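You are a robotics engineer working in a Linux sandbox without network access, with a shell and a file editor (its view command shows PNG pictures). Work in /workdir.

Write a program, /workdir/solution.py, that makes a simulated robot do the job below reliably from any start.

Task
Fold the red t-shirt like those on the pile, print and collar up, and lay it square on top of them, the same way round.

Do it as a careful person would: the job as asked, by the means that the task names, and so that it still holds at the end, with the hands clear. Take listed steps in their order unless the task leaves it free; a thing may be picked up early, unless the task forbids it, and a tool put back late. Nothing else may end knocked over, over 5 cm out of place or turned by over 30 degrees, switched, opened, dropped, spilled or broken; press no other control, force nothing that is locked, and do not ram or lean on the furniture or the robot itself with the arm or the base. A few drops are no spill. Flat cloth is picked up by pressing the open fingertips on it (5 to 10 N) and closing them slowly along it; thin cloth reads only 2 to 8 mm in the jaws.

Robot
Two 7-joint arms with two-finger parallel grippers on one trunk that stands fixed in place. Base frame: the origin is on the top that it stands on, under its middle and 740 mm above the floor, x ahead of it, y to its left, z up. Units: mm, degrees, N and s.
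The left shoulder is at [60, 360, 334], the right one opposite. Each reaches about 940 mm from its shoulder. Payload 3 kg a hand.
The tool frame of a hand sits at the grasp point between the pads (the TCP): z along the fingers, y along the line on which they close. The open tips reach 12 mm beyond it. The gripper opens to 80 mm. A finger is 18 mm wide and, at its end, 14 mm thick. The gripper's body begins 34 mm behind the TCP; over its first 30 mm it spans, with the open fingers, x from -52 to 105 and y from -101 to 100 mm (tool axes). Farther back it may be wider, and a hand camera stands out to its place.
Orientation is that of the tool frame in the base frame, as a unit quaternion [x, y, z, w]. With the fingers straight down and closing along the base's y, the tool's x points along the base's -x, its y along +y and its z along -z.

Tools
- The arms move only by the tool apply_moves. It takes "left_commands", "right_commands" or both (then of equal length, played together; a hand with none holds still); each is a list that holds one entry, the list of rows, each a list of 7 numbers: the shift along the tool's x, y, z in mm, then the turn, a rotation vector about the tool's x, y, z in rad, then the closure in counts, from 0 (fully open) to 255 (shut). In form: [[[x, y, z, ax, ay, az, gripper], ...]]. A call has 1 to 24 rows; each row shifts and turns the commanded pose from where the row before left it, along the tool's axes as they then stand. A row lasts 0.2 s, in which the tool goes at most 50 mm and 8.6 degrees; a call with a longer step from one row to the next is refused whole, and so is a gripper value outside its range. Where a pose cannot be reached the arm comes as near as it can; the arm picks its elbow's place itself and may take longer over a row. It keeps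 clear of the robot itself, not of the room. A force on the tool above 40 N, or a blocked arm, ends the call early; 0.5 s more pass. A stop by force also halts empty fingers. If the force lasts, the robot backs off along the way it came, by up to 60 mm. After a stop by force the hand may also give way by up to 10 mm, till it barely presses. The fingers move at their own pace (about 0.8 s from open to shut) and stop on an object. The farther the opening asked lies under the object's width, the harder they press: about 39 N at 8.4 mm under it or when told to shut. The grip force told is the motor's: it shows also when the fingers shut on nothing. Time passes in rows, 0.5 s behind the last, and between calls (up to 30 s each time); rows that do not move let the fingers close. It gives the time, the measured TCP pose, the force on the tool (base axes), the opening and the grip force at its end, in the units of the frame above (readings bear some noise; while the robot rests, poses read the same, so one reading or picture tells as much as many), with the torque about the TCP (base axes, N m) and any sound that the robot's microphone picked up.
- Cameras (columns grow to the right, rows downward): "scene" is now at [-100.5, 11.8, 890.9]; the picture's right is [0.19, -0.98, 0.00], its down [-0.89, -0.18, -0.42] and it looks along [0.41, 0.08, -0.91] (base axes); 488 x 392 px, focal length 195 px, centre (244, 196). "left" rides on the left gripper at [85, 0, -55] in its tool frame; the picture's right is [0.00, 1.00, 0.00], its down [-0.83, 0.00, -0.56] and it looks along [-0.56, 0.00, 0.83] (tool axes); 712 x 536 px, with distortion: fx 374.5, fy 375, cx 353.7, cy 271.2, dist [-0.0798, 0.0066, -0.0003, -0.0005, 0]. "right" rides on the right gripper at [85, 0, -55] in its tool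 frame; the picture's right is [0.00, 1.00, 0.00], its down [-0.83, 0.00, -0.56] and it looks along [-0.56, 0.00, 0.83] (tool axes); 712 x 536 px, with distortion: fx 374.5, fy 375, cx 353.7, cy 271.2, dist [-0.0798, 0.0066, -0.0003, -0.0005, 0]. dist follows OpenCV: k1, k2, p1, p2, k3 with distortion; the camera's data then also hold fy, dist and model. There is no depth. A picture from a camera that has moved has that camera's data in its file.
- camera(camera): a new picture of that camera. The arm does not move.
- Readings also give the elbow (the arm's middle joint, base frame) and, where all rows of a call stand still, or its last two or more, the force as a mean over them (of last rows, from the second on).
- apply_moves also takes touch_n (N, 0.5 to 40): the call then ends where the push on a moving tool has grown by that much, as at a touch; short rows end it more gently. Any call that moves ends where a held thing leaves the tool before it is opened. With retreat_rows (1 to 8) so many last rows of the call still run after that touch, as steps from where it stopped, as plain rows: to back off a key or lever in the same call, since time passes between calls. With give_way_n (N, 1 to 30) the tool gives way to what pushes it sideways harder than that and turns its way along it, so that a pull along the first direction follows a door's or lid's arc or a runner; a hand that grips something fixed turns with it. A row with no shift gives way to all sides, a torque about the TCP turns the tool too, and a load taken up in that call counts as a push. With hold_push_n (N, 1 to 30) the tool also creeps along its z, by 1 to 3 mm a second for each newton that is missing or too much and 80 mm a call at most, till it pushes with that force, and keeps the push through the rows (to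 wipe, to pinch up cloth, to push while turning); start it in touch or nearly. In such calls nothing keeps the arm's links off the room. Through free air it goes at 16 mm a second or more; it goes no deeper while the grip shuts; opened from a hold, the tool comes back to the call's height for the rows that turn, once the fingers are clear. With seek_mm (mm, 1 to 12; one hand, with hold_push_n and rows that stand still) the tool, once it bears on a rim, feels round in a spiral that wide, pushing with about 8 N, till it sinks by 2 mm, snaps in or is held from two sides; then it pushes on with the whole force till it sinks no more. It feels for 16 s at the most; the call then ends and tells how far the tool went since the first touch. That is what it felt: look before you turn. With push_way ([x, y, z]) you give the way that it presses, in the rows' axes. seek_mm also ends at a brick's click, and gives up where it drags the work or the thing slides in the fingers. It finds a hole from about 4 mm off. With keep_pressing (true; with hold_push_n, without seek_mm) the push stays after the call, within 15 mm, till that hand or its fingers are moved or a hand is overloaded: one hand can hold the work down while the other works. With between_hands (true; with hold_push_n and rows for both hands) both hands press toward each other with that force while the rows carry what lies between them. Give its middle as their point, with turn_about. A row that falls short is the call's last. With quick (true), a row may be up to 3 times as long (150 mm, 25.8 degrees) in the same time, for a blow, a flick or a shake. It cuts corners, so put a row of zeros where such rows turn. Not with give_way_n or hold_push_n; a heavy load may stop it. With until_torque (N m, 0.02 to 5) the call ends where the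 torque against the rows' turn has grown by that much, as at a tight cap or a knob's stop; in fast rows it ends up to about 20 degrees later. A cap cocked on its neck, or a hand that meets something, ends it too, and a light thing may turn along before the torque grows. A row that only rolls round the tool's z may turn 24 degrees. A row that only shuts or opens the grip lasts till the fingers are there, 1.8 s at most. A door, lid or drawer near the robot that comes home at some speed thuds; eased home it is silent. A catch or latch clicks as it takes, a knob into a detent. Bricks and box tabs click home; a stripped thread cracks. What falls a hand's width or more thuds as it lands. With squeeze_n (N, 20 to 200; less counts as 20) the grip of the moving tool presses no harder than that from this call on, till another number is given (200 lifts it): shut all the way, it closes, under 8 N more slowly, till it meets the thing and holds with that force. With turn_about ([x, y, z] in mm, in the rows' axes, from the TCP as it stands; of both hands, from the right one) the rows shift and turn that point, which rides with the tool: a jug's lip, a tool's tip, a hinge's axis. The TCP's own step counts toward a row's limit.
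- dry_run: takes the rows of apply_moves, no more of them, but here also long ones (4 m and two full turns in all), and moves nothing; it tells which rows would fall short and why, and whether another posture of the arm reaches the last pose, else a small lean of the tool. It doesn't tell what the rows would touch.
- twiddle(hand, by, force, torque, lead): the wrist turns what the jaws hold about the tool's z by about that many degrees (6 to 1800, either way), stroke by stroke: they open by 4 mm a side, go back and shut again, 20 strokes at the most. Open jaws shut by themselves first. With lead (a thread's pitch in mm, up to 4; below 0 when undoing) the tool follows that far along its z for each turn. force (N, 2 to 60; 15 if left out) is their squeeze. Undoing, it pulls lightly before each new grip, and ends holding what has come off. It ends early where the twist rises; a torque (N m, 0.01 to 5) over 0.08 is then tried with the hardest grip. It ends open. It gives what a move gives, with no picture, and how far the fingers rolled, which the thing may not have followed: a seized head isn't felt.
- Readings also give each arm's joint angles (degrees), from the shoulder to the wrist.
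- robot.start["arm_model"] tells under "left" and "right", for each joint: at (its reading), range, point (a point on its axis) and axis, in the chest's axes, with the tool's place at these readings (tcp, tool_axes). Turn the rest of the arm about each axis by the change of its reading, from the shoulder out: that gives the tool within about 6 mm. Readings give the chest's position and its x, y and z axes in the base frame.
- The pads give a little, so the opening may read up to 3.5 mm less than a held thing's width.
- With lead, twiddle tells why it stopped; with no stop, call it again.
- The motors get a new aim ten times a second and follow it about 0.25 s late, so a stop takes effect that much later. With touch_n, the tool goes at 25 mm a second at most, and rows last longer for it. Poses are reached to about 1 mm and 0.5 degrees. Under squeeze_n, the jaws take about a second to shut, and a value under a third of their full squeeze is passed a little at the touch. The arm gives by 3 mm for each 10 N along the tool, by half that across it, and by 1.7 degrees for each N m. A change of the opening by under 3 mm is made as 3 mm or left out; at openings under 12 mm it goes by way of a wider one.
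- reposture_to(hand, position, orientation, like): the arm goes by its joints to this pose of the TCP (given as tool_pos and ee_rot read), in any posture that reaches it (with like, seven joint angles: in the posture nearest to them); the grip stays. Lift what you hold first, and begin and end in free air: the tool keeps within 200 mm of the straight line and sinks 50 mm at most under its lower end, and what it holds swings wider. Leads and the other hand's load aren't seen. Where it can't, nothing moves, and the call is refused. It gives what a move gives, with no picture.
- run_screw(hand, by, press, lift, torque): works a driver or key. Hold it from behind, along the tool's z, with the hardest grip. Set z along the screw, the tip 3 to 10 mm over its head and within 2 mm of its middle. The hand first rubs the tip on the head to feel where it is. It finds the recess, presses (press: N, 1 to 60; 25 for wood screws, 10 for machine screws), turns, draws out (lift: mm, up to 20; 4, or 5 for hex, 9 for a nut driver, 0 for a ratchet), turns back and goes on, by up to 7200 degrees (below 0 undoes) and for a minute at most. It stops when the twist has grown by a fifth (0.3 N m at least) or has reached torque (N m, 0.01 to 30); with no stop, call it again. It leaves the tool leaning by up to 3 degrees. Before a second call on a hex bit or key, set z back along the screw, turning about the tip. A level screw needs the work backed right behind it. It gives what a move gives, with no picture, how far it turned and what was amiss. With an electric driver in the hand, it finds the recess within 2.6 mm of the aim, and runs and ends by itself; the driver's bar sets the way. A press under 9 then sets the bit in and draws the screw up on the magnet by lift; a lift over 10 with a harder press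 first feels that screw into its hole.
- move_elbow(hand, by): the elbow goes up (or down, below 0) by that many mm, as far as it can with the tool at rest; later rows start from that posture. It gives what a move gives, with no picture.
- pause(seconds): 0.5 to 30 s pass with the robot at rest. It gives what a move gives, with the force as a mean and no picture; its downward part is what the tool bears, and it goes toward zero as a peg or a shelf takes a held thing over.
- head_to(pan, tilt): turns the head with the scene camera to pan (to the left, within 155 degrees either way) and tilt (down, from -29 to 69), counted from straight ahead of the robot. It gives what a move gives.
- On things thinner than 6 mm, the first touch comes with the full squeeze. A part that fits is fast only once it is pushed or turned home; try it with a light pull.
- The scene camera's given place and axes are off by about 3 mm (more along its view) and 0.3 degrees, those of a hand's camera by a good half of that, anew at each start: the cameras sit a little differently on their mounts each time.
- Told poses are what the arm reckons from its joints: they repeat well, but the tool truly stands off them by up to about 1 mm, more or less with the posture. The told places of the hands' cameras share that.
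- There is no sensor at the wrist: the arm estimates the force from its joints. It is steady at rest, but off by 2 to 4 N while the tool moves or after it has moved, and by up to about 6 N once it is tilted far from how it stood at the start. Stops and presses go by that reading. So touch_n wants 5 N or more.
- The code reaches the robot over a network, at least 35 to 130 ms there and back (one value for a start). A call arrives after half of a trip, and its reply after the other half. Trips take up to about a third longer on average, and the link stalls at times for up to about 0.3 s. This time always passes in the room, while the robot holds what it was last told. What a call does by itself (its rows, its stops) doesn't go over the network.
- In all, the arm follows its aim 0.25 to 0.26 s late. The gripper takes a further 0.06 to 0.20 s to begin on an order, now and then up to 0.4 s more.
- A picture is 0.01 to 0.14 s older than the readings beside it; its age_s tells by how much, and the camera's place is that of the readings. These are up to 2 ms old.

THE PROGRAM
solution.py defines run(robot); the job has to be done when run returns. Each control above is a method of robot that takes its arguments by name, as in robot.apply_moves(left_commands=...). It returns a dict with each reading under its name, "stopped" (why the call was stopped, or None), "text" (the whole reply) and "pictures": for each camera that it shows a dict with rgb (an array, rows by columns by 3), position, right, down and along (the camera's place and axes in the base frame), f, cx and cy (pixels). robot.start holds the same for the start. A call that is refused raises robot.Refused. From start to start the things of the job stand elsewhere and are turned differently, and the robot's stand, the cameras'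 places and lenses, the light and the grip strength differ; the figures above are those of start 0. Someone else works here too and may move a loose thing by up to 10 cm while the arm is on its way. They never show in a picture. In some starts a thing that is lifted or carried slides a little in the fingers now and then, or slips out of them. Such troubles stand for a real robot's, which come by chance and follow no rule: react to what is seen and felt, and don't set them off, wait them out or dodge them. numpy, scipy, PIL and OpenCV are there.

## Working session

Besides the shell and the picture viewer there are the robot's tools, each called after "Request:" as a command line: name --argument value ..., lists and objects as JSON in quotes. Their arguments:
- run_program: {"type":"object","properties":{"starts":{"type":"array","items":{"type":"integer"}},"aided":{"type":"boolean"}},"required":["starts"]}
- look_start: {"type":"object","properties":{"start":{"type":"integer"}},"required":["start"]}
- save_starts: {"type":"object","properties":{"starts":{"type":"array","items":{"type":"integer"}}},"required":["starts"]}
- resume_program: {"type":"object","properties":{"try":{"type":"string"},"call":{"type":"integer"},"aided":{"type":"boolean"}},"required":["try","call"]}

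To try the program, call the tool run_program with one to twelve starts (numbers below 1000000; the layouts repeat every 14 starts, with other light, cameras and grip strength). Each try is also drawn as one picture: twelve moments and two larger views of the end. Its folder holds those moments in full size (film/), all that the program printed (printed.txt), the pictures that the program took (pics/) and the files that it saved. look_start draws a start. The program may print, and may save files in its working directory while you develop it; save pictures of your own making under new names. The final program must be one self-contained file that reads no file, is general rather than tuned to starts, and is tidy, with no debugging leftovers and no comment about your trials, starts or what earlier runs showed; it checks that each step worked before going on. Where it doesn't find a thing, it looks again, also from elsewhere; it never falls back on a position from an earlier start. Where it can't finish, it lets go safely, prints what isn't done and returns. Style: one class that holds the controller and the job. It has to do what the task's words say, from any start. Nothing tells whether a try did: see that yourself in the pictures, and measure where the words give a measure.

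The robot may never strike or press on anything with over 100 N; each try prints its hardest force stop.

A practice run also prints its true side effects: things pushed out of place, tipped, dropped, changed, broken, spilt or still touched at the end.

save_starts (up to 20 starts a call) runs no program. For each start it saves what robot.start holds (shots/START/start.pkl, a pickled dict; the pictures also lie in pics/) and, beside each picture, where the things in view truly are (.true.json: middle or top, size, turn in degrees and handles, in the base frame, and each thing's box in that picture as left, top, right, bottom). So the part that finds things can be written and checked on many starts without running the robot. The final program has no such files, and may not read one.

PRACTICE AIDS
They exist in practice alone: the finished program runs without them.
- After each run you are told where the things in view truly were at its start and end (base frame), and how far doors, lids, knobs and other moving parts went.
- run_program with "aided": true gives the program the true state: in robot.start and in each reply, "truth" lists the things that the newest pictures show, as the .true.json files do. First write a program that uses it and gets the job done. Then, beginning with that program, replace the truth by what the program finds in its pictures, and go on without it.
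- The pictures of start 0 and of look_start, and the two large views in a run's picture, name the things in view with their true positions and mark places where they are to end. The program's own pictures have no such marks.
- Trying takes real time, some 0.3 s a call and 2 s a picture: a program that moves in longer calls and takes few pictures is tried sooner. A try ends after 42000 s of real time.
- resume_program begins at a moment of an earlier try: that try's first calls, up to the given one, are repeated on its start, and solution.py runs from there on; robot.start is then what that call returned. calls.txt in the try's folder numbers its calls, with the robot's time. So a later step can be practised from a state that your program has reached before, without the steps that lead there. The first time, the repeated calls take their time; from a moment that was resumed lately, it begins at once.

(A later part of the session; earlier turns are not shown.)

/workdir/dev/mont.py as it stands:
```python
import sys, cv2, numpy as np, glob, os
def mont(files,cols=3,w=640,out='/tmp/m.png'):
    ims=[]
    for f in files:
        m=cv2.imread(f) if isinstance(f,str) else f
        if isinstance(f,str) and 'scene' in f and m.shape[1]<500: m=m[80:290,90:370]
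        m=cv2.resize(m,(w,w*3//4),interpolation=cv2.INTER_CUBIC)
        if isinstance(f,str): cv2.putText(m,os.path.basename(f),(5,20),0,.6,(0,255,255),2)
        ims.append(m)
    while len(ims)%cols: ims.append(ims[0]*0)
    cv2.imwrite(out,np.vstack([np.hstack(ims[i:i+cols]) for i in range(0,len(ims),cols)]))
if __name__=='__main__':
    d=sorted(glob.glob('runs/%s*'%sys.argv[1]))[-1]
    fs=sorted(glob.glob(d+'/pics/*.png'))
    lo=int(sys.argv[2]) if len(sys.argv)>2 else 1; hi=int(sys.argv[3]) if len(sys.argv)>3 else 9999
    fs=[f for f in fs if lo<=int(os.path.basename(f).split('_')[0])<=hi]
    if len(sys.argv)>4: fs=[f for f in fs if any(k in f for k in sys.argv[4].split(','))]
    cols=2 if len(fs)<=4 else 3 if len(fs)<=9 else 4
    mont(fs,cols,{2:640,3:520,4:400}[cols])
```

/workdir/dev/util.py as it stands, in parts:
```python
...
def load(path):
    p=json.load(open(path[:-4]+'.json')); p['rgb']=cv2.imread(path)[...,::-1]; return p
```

View /tmp/m.png

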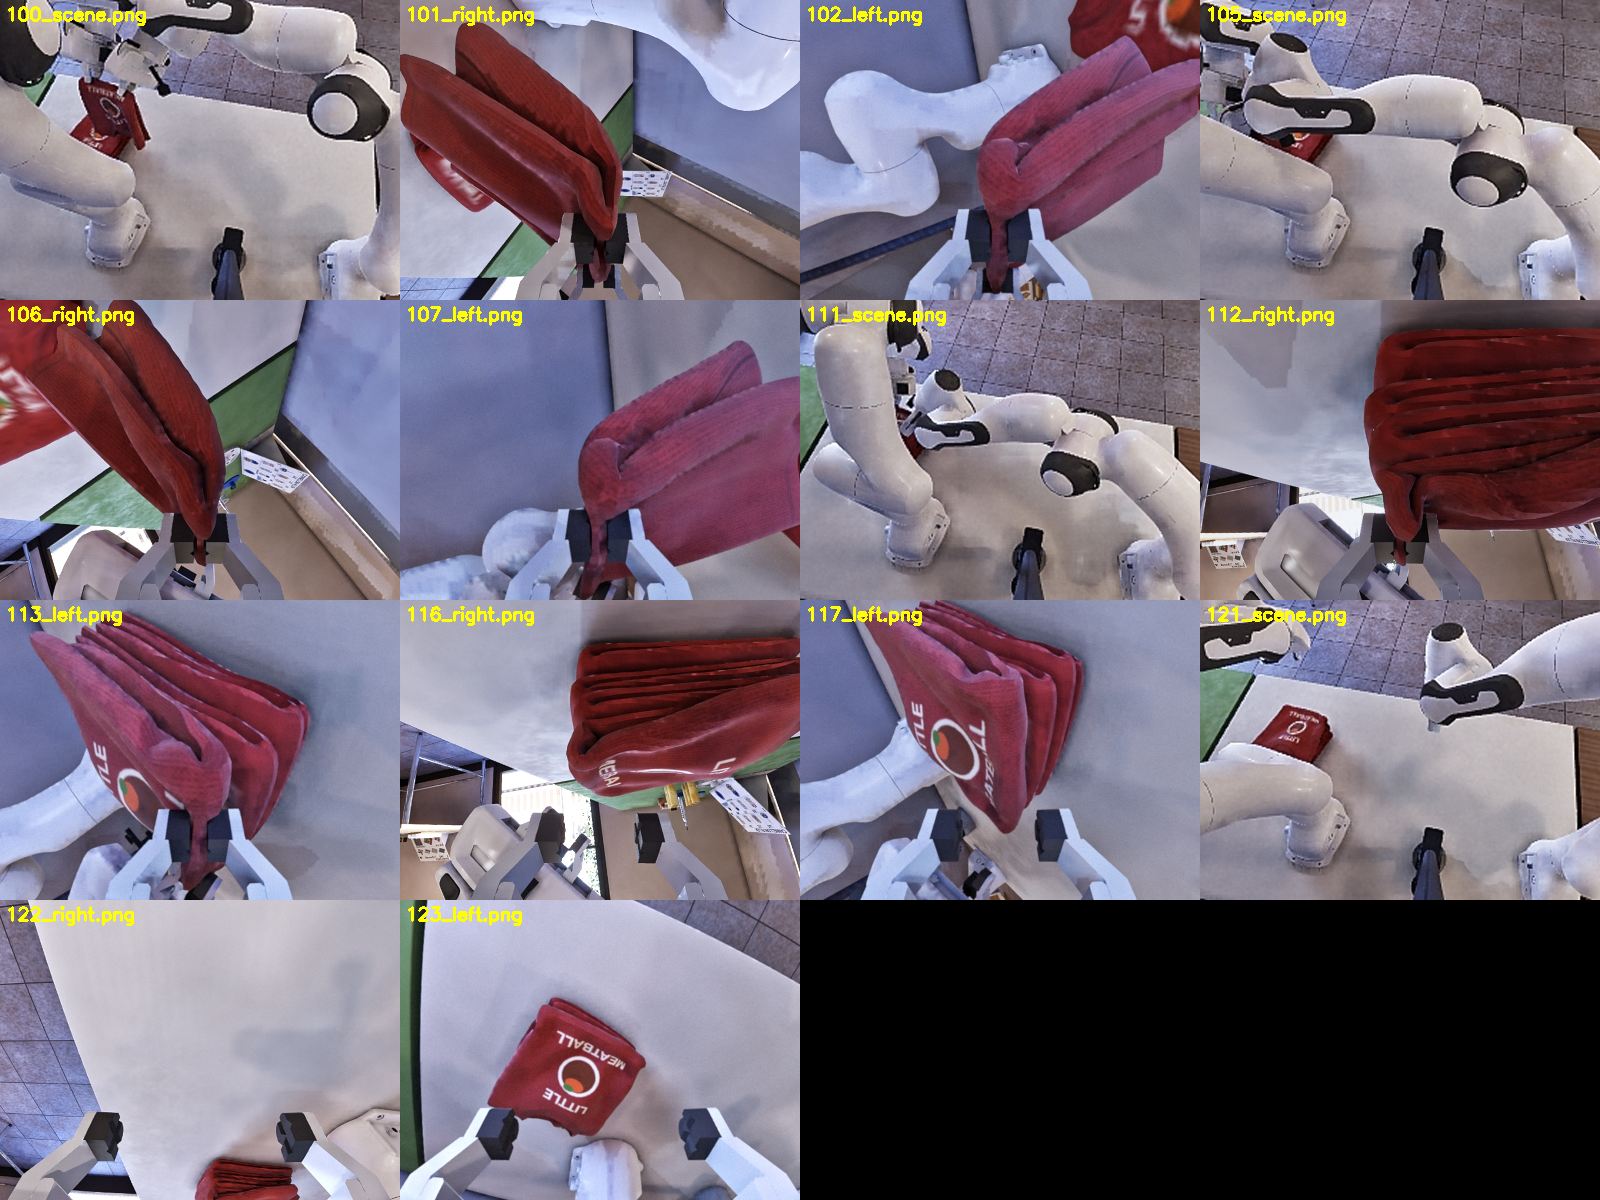

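```bash
cd /workdir && ls runs/003*/pics runs/005*/pics runs/006*/pics runs/002*/pics | grep png | tr '\n' ' '; python3 - <<'E'
import sys,glob; sys.path.insert(0,'dev')
from mont import *
fs=sorted(glob.glob('runs/005*/pics/*right.png'))+sorted(glob.glob('runs/006*/pics/*right.png'))+sorted(glob.glob('runs/003*/pics/*.png'))[-3:]
mont(fs,4,400)
E
cat runs/005*/printed.txt | cut -c1-330; cat runs/006*/printed.txt | cut -c1-330
```

```text
000_left.png 000_right.png 000_scene.png 000_left.png 000_right.png 000_scene.png 002_left.png 005_right.png 006_scene.png 012_left.png 015_left.png 018_right.png 021_right.png 023_scene.png 024_left.png 025_right.png 027_scene.png 028_left.png 029_right.png 028_right.png 030_right.png 032_right.png 033_left.png 035_right.png 036_left.png 039_right.png 040_left.png 042_scene.png 043_right.png 045_right.png 052_right.png 053_left.png 055_right.png 058_right.png 059_scene.png 061_right.png 063_right.png 067_right.png 068_left.png 071_scene.png 072_right.png [37.3 9s] go l: [157.4, 6.5, 164.8] F[0.7, 0.0, -0.2] gap 3.8 gf 12.6 j[47, -14, 30, 162, 14, 32, -108] ex 24 | r: [534.6, 51.4, 164.5] F[0.9, 2.0, -1.6] gap 3.5 gf 39.0 j[19, 28, 24, 109, -15, 46, -136] ex 251 | 
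[39.1 25s] go l: [168.2, -72.8, 85.3] F[0.6, 0.2, 1.2] gap 3.8 gf 13.3 j[45, 17, 29, 140, -18, 36, -83] ex 146 | r: [545.1, -26.9, 84.3] F[0.3, 1.9, -2.2] gap 3.5 gf 39.4 j[7, 31, 26, 122, -8, 26, -152] ex 281 | 
[40.8 40s] go l: [174.9, -140.3, 25.5] F[1.0, 1.2, 1.1] gap 3.8 gf 12.5 j[53, 38, 25, 117, -22, 51, -80] ex 185 | r: [552.3, -94.9, 26.5] F[2.2, 0.4, -1.3] gap 3.2 gf 39.7 j[-11, 40, 33, 127, -4, 15, -168] ex 320 | 
[42.1 51s] go l: [175.0, -140.4, 25.7] F[0.3, 0.4, 1.6] gap 29.9 gf 0.1 j[53, 38, 25, 117, -22, 51, -80] ex 185 | r: [552.3, -94.9, 26.3] F[1.9, 0.8, -1.1] gap 30.2 gf 0.0 j[-11, 40, 33, 127, -4, 16, -168] ex 320 | 
[43.5 59s] go l: [177.9, -161.9, 101.0] F[-0.2, -1.4, 0.3] gap 29.9 gf 0.1 j[46, 24, 30, 129, -21, 32, -81] ex 164 | r: [555.4, -117.0, 100.7] F[-0.1, 1.1, -1.2] gap 30.2 gf 0.0 j[7, 24, 18, 127, -14, 31, -151] ex 253 | 
[46.2 62s] go l: [399.0, 199.4, 249.0] F[-0.4, -0.8, 0.3] gap 80.0 gf 0.0 j[18, -24, 7, 157, 4, 47, -158] ex 6 | r: [499.3, -99.4, 299.2] F[1.6, 1.6, -2.7] gap 80.0 gf 0.0 j[6, -4, 25, 128, 2, 56, -152] ex 106 | 
   truth {'centre': [331.0, -11.0, 5.0], 'corners': [[572.0, -102.0, 19.0], [544.0, 150.0, 2.0], [188.0, 194.0, 3.0], [158.0, -152.0, 17.0]], 'top_z': 21.0, 'own_corners': [[568.0, -43.0, 2.0], [544.0, 150.0, 2.0], [188.0, 194.0, 3.0], [229.0, -11.0, 1.0]], 'lies_open': 0.79, 'neck': [137.0, -68.0, 2.0]}
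[48.1 1s] go l: [229.5, 20.7, 121.1] F[1.2, 0.5, 0.6] gap 39.7 gf 0.1 j[31, -3, 33, 160, 3, 22, -112] ex 84 | r: [550.6, 29.2, 120.6] F[1.4, 0.2, -1.0] gap 40.0 gf 0.0 j[17, 32, 23, 110, -18, 42, -136] ex 273 | 
[49.2 2s] go l: [150.8, 29.5, 49.6] F[-0.9, 0.0, 1.0] gap 39.7 gf 0.2 j[46, 12, 20, 163, -33, 7, -75] ex 136 | r: [528.1, 75.8, 49.4] F[1.6, 1.4, -0.8] gap 40.0 gf 0.1 j[24, 42, 20, 105, -23, 37, -129] ex 295 | 
[50.2 3s] go l: [151.0, 29.9, 19.1] F[0.5, 0.5, 1.5] gap 39.7 gf 0.1 j[57, 19, 6, 160, -44, 3, -66] ex 149 | r: [528.2, 75.5, 19.4] F[0.5, 1.8, -1.7] gap 40.0 gf 0.1 j[24, 46, 20, 104, -24, 35, -130] ex 306 | 
[51.5 12s] press l: [150.0, 29.1, 14.6] F[1.3, 0.6, 3.8] gap 39.7 gf 0.0 j[61, 20, 3, 159, -46, 2, -63] ex 145 | r: [528.7, 75.6, 14.6] F[0.3, 3.2, 7.1] gap 40.0 gf 0.1 j[25, 46, 19, 103, -25, 34, -128] ex 306 | 
[53.5 30s] close l: [152.5, 11.3, 14.2] F[-0.4, -0.4, 4.7] gap 3.8 gf 15.7 j[58, 21, 7, 156, -43, 4, -65] ex 152 | r: [529.8, 58.7, 14.6] F[-0.5, 3.2, 7.7] gap 3.5 gf 10.5 j[23, 45, 19, 106, -25, 33, -130] ex 307 | 
[55.2 49s] go l: [159.2, -43.7, 88.1] F[1.9, 1.0, 0.3] gap 3.8 gf 15.8 j[38, 11, 34, 152, -18, 20, -84] ex 131 | r: [536.0, 0.5, 85.3] F[0.6, 2.0, -2.0] gap 3.2 gf 10.1 j[14, 32, 23, 116, -22, 36, -135] ex 279 | 
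[57.4 63s] go l: [169.1, -128.3, 178.4] F[-0.6, -0.1, 0.3] gap 3.8 gf 15.9 j[37, 8, 40, 137, -8, 38, -90] ex 111 | r: [546.5, -81.9, 177.5] F[-1.1, 3.0, -1.5] gap 3.5 gf 9.7 j[2, 16, 28, 124, -12, 42, -149] ex 217 | 
   truth {'centre': [342.0, -102.0, 74.0], 'corners': [[576.0, -110.0, 7.0], [569.0, -40.0, 2.0], [210.0, -25.0, 1.0], [135.0, -150.0, 33.0]], 'top_z': 178.0, 'own_corners': [[569.0, -40.0, 2.0], [567.0, -68.0, 109.0], [218.0, -104.0, 22.0], [229.0, -12.0, 1.0]], 'lies_open': 0.27, 'neck': [148.0, -140.0, 86.0]}
[59.3 77s] go l: [160.3, -54.2, 99.8] F[1.5, 0.0, 0.0] gap 3.8 gf 16.2 j[37, 10, 36, 151, -16, 22, -85] ex 126 | r: [538.3, -7.4, 100.7] F[0.0, -0.3, 0.3] gap 3.2 gf 9.7 j[12, 30, 25, 117, -20, 37, -137] ex 273 | 
[61.1 92s] go l: [151.8, 20.4, 25.7] F[-0.3, -1.1, 0.2] gap 3.8 gf 16.2 j[85, 21, -23, 160, -56, -13, -53] ex 107 | r: [529.1, 64.7, 26.2] F[-1.2, 1.6, -0.7] gap 3.2 gf 9.8 j[26, 45, 18, 101, -29, 44, -125] ex 299 | 
[62.4 100s] go l: [151.6, 20.2, 25.7] F[-0.2, -1.6, 0.6] gap 29.9 gf 0.2 j[85, 21, -22, 160, -56, -13, -53] ex 107 | r: [528.8, 64.7, 26.1] F[-0.7, 1.7, -0.8] gap 30.2 gf 0.1 j[26, 45, 18, 101, -29, 44, -125] ex 299 | 
[63.5 102s] go l: [151.4, 26.0, 69.5] F[1.7, -0.8, -0.4] gap 29.9 gf 0.0 j[32, 7, 36, 164, -22, 11, -82] ex 123 | r: [528.8, 71.3, 70.8] F[0.6, 1.5, -1.1] gap 30.2 gf 0.1 j[21, 39, 22, 106, -23, 38, -130] ex 291 | 
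[65.2 105s] go l: [300.2, 48.9, 150.5] F[0.1, -0.3, 0.0] gap 79.8 gf 0.0 j[16, -7, 38, 157, 9, 29, -135] ex 71 | r: [548.8, -50.1, 199.4] F[1.4, 2.4, -2.2] gap 80.0 gf 0.1 j[5, 17, 28, 120, -11, 46, -140] ex 216 | 
[66.9 106s] go l: [449.6, 200.1, 250.3] F[0.8, 0.5, 0.0] gap 79.8 gf 0.0 j[6, -16, 16, 149, 6, 46, -162] ex 47 | r: [500.0, -100.0, 299.6] F[1.9, 2.3, -1.9] gap 80.0 gf 0.0 j[1, -5, 29, 129, 3, 56, -152] ex 105 | 
   truth {'centre': [335.0, -37.0, 7.0], 'corners': [[575.0, -97.0, 11.0], [546.0, 77.0, 24.0], [138.0, 26.0, 16.0], [160.0, -151.0, 9.0]], 'top_z': 26.0, 'own_corners': [[567.0, -31.0, 2.0], [553.0, 31.0, 1.0], [219.0, -100.0, 5.0], [227.0, -6.0, 1.0]], 'lies_open': 0.54, 'neck': [140.0, -63.0, 2.0]}
```

View /tmp/m.png

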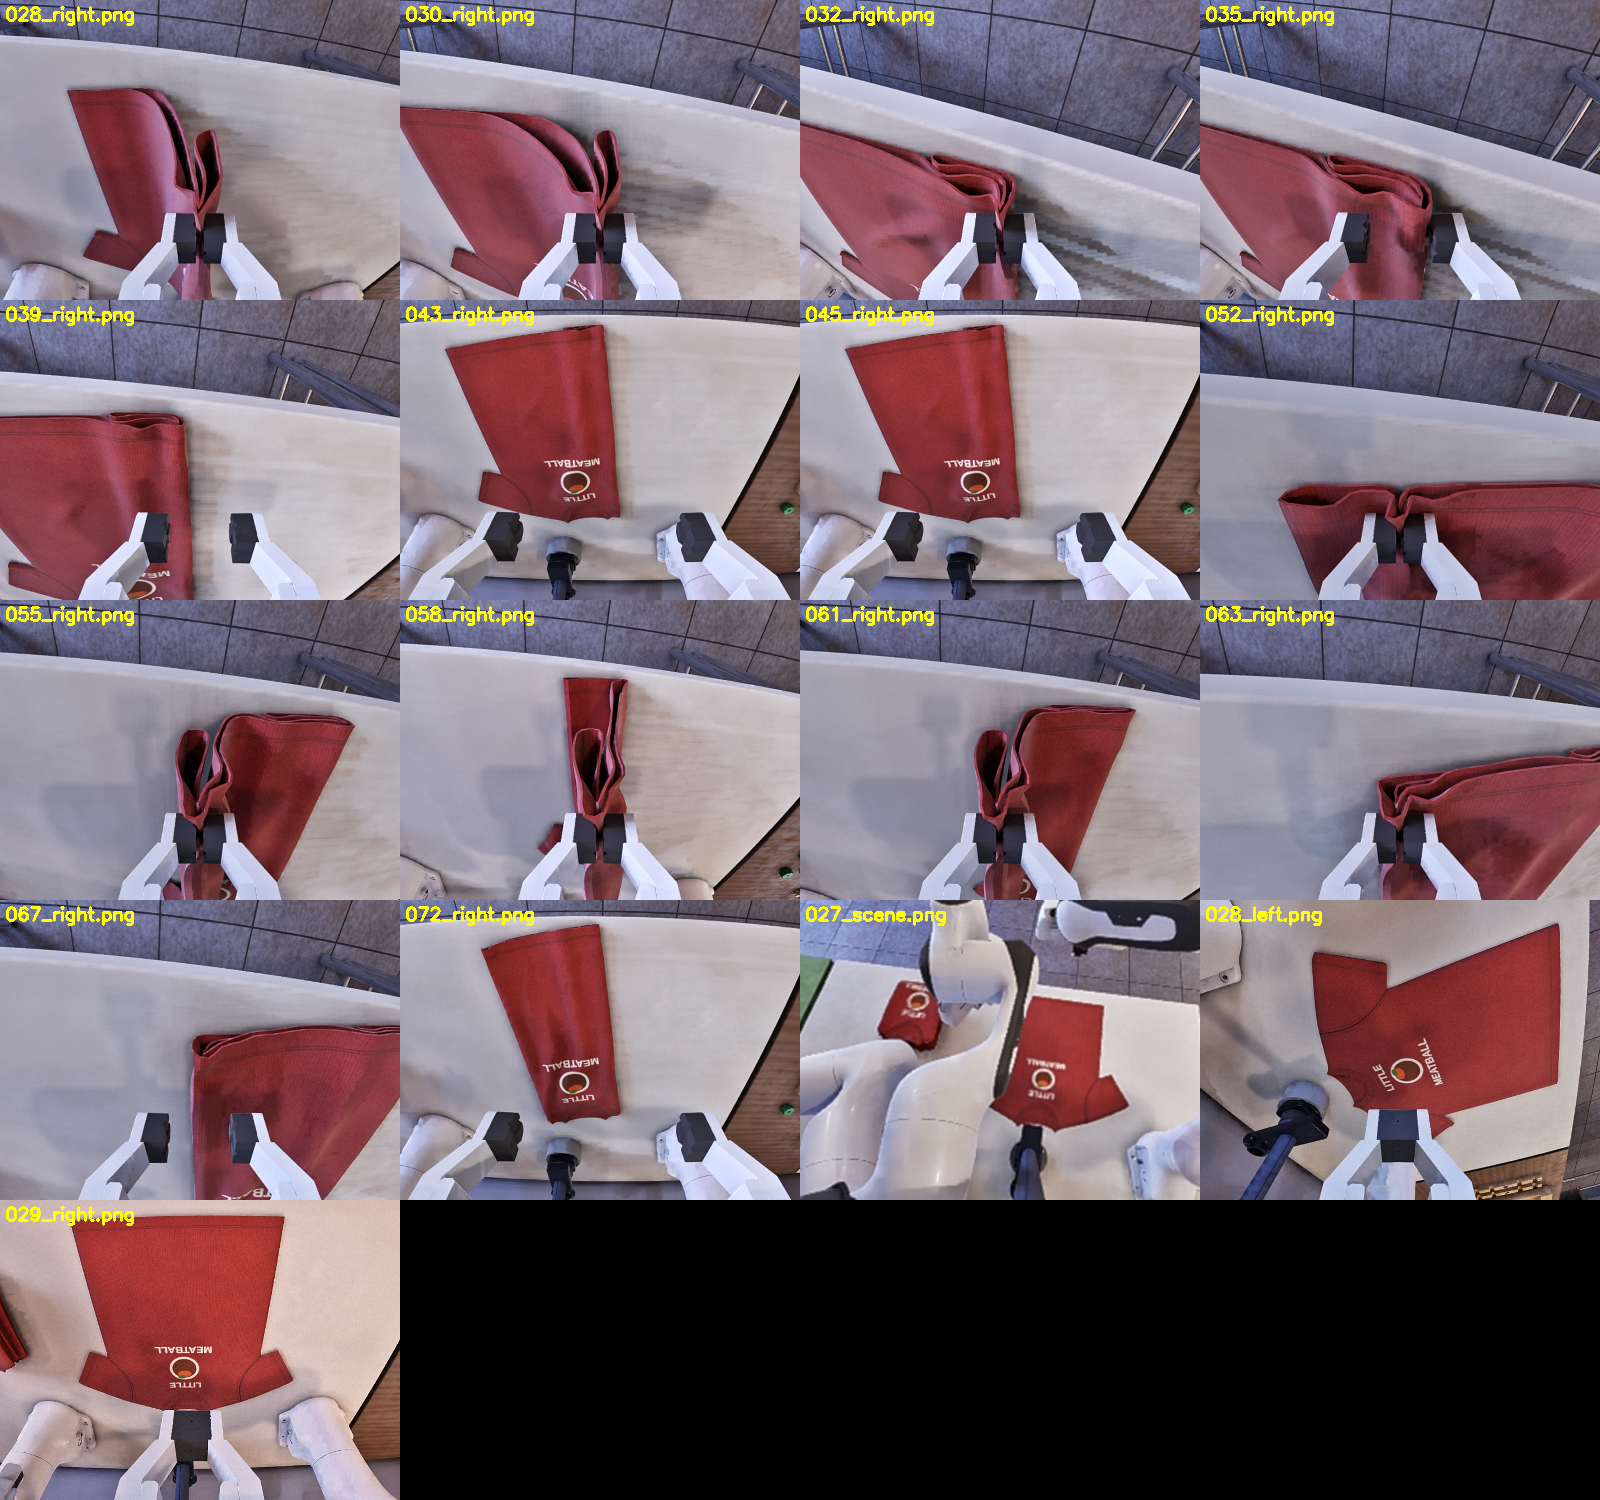

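```bash
cd /workdir && grep -h truth runs/012*/printed.txt | tail -2; cut -c1-300 runs/012*/printed.txt | grep -v truth | head -20; cat > /tmp/a.py <<'E'
import sys,glob; sys.path.insert(0,'dev')
from util import *
ims=[]
def redness(rgb):
    r,g,b=np.moveaxis(rgb.astype(np.float32),-1,0)
    return (r-g-np.maximum(g-b,0))/(r+g+20)
for i in range(14):
    s=pickle.load(open(f'shots/{i}/start.pkl','rb'))
    t=json.load(open(glob.glob(f'shots/{i}/pics/*scene.true.json')[0]))['things']
    print(i,[(x['centre'],x.get('yaw')) for x in t if x['name'].startswith('folded')])
    if i<12:
        r=redness(s['pictures']['scene']['rgb']); im=cv2.cvtColor(np.clip(r*400+40,0,255).astype(np.uint8),cv2.COLOR_GRAY2BGR); im[r>.18,0]=0; ims.append(cv2.resize(im,(400,320)))
for f in ['runs/012_start0/pics/123_left.png','runs/012_start0/pics/113_left.png','runs/003_start13/pics/029_right.png','runs/006_start0/pics/072_right.png']:
    r=redness(load(f)['rgb']); im=cv2.cvtColor(np.clip(r*400+40,0,255).astype(np.uint8),cv2.COLOR_GRAY2BGR); im[r>.18,0]=0; ims.append(cv2.resize(im,(400,320)))
cv2.imwrite('/tmp/m.png',np.vstack([np.hstack(ims[i:i+4]) for i in range(0,16,4)]))
print({k:v for k,v in s['pictures']['scene'].items() if k!='rgb'},{k:v for k,v in s['pictures']['left'].items() if k!='rgb'})
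print(s['arm_model']['right'])
E
python3 /tmp/a.py; nproc
```

```text
   truth {'centre': [300.0, 529.0, 77.0], 'corners': [[407.0, 597.0, 81.0], [212.0, 646.0, 85.0], [187.0, 448.0, 64.0], [382.0, 433.0, 83.0]], 'top_z': 101.0, 'own_corners': [[231.0, 534.0, 71.0], [216.0, 585.0, 72.0], [230.0, 518.0, 86.0], [255.0, 563.0, 76.0]], 'lies_open': 0.29, 'neck': [194.0, 533.0, 64.0]}
   truth {'centre': [300.0, 529.0, 77.0], 'corners': [[407.0, 597.0, 81.0], [212.0, 646.0, 85.0], [187.0, 448.0, 64.0], [382.0, 433.0, 83.0]], 'top_z': 101.0, 'own_corners': [[231.0, 534.0, 71.0], [216.0, 585.0, 72.0], [230.0, 518.0, 86.0], [255.0, 563.0, 76.0]], 'lies_open': 0.29, 'neck': [194.0, 533.0, 64.0]}
[88.5 17s] 0 l: [402.9, 82.4, 303.1] F[0.1, 0.6, -0.4] gap 7.8 gf 5.5 j[15, -2, 12, 125, 27, 84, -71] ex 124 | r: [398.2, -22.0, 302.5] F[1.6, 1.3, -4.2] gap 7.8 gf 4.2 j[7, 1, 26, 123, 32, 79, -62] ex 134 | 
   want [array([403.,  82., 302.]), array([397., -22., 302.])]
[92.8 54s] 1 l: [351.6, 452.9, 302.0] F[0.1, -2.3, 0.7] gap 7.5 gf 4.8 j[-4, -3, -8, 129, -8, 109, -107] ex 126 | r: [328.4, 352.2, 303.1] F[3.5, -0.2, -4.0] gap 5.5 gf 38.6 j[36, 48, 34, 70, 34, 70, -21] ex 258 | 
   want [array([353., 453., 302.]), array([327., 353., 302.])]
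[95.6 83s] 2 l: [208.6, 606.7, 292.4] F[-0.1, -2.8, 1.4] gap 7.5 gf 4.7 j[-15, -11, -21, 143, -32, 104, -120] ex 65 | r: [190.1, 500.4, 292.6] F[2.4, 0.9, -1.6] gap 5.5 gf 39.7 j[66, 56, 22, 53, 17, 46, -3] ex 156 | 
   want [array([208., 606., 292.]), array([183., 506., 292.])]
[97.0 93s] 3 l: [209.2, 606.5, 279.0] F[-0.5, -1.8, 2.2] gap 7.5 gf 4.4 j[8, -12, -43, 143, -34, 104, -116] ex 58 | r: [186.7, 502.6, 287.0] F[3.4, 0.9, -2.4] gap 5.5 gf 38.3 j[66, 56, 22, 53, 17, 45, -3] ex 154 | 
   want [array([208., 606., 267.]), array([183., 506., 267.])]
[101.4 141s] 4 l: [377.1, 563.7, 101.4] F[-0.8, -0.7, 1.1] gap 7.5 gf 4.7 j[9, 26, -34, 129, -2, 74, -125] ex 264 | r: [354.1, 462.5, 102.0] F[0.9, -0.8, -2.6] gap 5.5 gf 38.7 j[62, 69, 13, 55, 8, 25, -16] ex 194 | 
   want [array([378., 564., 100.]), array([353., 463., 100.])]
[102.3 156s] 5 l: [400.0, 558.5, 92.0] F[-0.9, -1.0, 1.4] gap 7.5 gf 4.5 j[8, 29, -32, 125, 0, 75, -125] ex 279 | r: [373.5, 458.1, 93.2] F[0.3, 0.0, 1.8] gap 5.5 gf 39.1 j[62, 70, 12, 54, 7, 23, -17] ex 197 | 
   want [array([400., 559.,  92.]), array([374., 458.,  92.])]
[103.7 178s] go l: [399.5, 558.6, 92.0] F[-0.7, -0.4, 0.6] gap 35.4 gf 0.0 j[8, 29, -32, 125, 0, 74, -125] ex 279 | r: [373.7, 457.5, 91.6] F[1.6, -0.3, -0.6] gap 35.4 gf 0.0 j[62, 70, 11, 55, 7, 22, -17] ex 197 | 
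[105.0 187s] go l: [438.2, 548.5, 132.5] F[0.6, -0.3, -0.8] gap 35.4 gf 0.1 j[9, 28, -32, 118, 0, 83, -123] ex 274 | r: [360.9, 409.2, 141.3] F[2.2, -0.8, -1.4] gap 35.4 gf 0.2 j[58, 53, 14, 80, 9, 14, -18] ex 203 | 
[107.1 190s] go l: [439.1, 560.9, 200.3] F[0.6, -0.1, 0.4] gap 80.0 gf 0.2 j[7, -10, -36, 150, -9, 38, -142] ex 78 | r: [399.9, 149.8, 201.3] F[1.3, 1.8, -1.3] gap 80.0 gf 0.0 j[50, 20, 7, 112, -3, 48, -32] ex 172 | 
[109.0 191s] go l: [420.6, 520.2, 299.6] F[-0.5, -0.6, -0.8] gap 80.0 gf 0.2 j[9, -35, -34, 155, -25, 48, -165] ex -57 | r: [399.9, 50.3, 201.0] F[1.4, 2.0, 0.3] gap 80.0 gf 0.1 j[44, 8, 6, 130, -2, 43, -38] ex 143 | 
0 [([288.0, 529.0, 52.0], 76.0), ([288.0, 542.0, 31.0], 77.0), ([281.0, 536.0, 10.0], 74.0)]
1 [([304.0, 461.0, 52.0], 77.0), ([303.0, 475.0, 31.0], 78.0), ([297.0, 468.0, 10.0], 76.0)]
2 [([403.0, 420.0, 52.0], 114.0), ([397.0, 430.0, 31.0], 115.0), ([394.0, 420.0, 10.0], 113.0)]
3 [([315.0, 447.0, 52.0], 98.0)]
4 [([292.0, 472.0, 52.0], 122.0), ([287.0, 480.0, 31.0], 123.0), ([285.0, 472.0, 10.0], 120.0)]
5 [([324.0, 521.0, 52.0], 82.0), ([322.0, 533.0, 31.0], 83.0), ([316.0, 530.0, 10.0], 81.0)]
6 [([371.0, 461.0, 52.0], 87.0), ([367.0, 469.0, 31.0], 88.0), ([362.0, 465.0, 10.0], 86.0)]
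7 [([376.0, 391.0, 52.0], 64.0), ([378.0, 395.0, 31.0], 65.0), ([371.0, 391.0, 10.0], 63.0)]
8 [([337.0, 457.0, 52.0], 82.0), ([335.0, 469.0, 31.0], 83.0), ([329.0, 466.0, 10.0], 80.0)]
9 [([364.0, 357.0, 52.0], 99.0), ([358.0, 358.0, 31.0], 100.0), ([353.0, 351.0, 10.0], 97.0)]
10 [([327.0, 459.0, 52.0], 61.0), ([329.0, 463.0, 31.0], 62.0), ([322.0, 460.0, 10.0], 59.0)]
11 [([438.0, 259.0, 52.0], 87.0), ([435.0, 268.0, 31.0], 88.0), ([430.0, 264.0, 10.0], 86.0)]
12 [([367.0, 382.0, 52.0], 123.0), ([361.0, 390.0, 31.0], 124.0), ([360.0, 382.0, 10.0], 121.0)]
13 [([383.0, 417.0, 52.0], 87.0), ([379.0, 426.0, 31.0], 88.0), ([374.0, 422.0, 10.0], 85.0)]
{'position': array([-102.5,    8.6,  888.9]), 'right': array([ 0.1488, -0.9889,  0.    ]), 'down': array([-0.9103, -0.137 , -0.3906]), 'along': array([ 0.3862,  0.0581, -0.9206]), 'f': 218.2, 'cx': 244.0, 'cy': 196.0, 'age_s': 0.05} {'position': array([431.9, 413. , 303.9]), 'right': array([ 1.e-04,  1.e+00, -5.e-04]), 'down': array([8.267e-01, 2.000e-04, 5.626e-01]), 'along': array([ 5.626e-01, -4.000e-04, -8.267e-01]), 'f': 374.5, 'cx': 353.7, 'cy': 271.2, 'fy': 375.0, 'dist': array([-0.0798,  0.0066, -0.0003, -0.0005,  0.    ]), 'model': 'radial', 'age_s': 0.044}
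{'at': [26.59, 3.17, 4.82, 119.44, -0.25, 57.38, 31.62], 'range': [[-164.0, 164.0], [-99.0, 99.0], [-164.0, 164.0], [6.0, 174.0], [-164.0, 164.0], [-33.0, 179.0], [-209.0, 119.0]], 'point': [[60.0, -360.0, 0.0], [60.0, -360.0, 0.0], [75.6, -352.2, 315.6], [145.9, -309.2, 311.0], [459.7, -117.0, 173.6], [459.7, -117.0, 173.6], [534.6, -70.8, 66.7]], 'axis': [[0.0, 0.0, 1.0], [-0.4475, 0.8943, 0.0], [0.0495, 0.0248, 0.9985], [-0.521, 0.8535, 0.0047], [0.7178, 0.4411, -0.5388], [-0.523, 0.8523, 0.001], [-0.0002, 0.001, -1.0]], 'slides': [False, False, False, False, False, False, False], 'tcp': [534.6, -70.7, -33.3], 'tool_axes': [[-1.0, 0.0015, 0.0002], [0.0015, 1.0, 0.001], [-0.0002, 0.001, -1.0]]}
2
```

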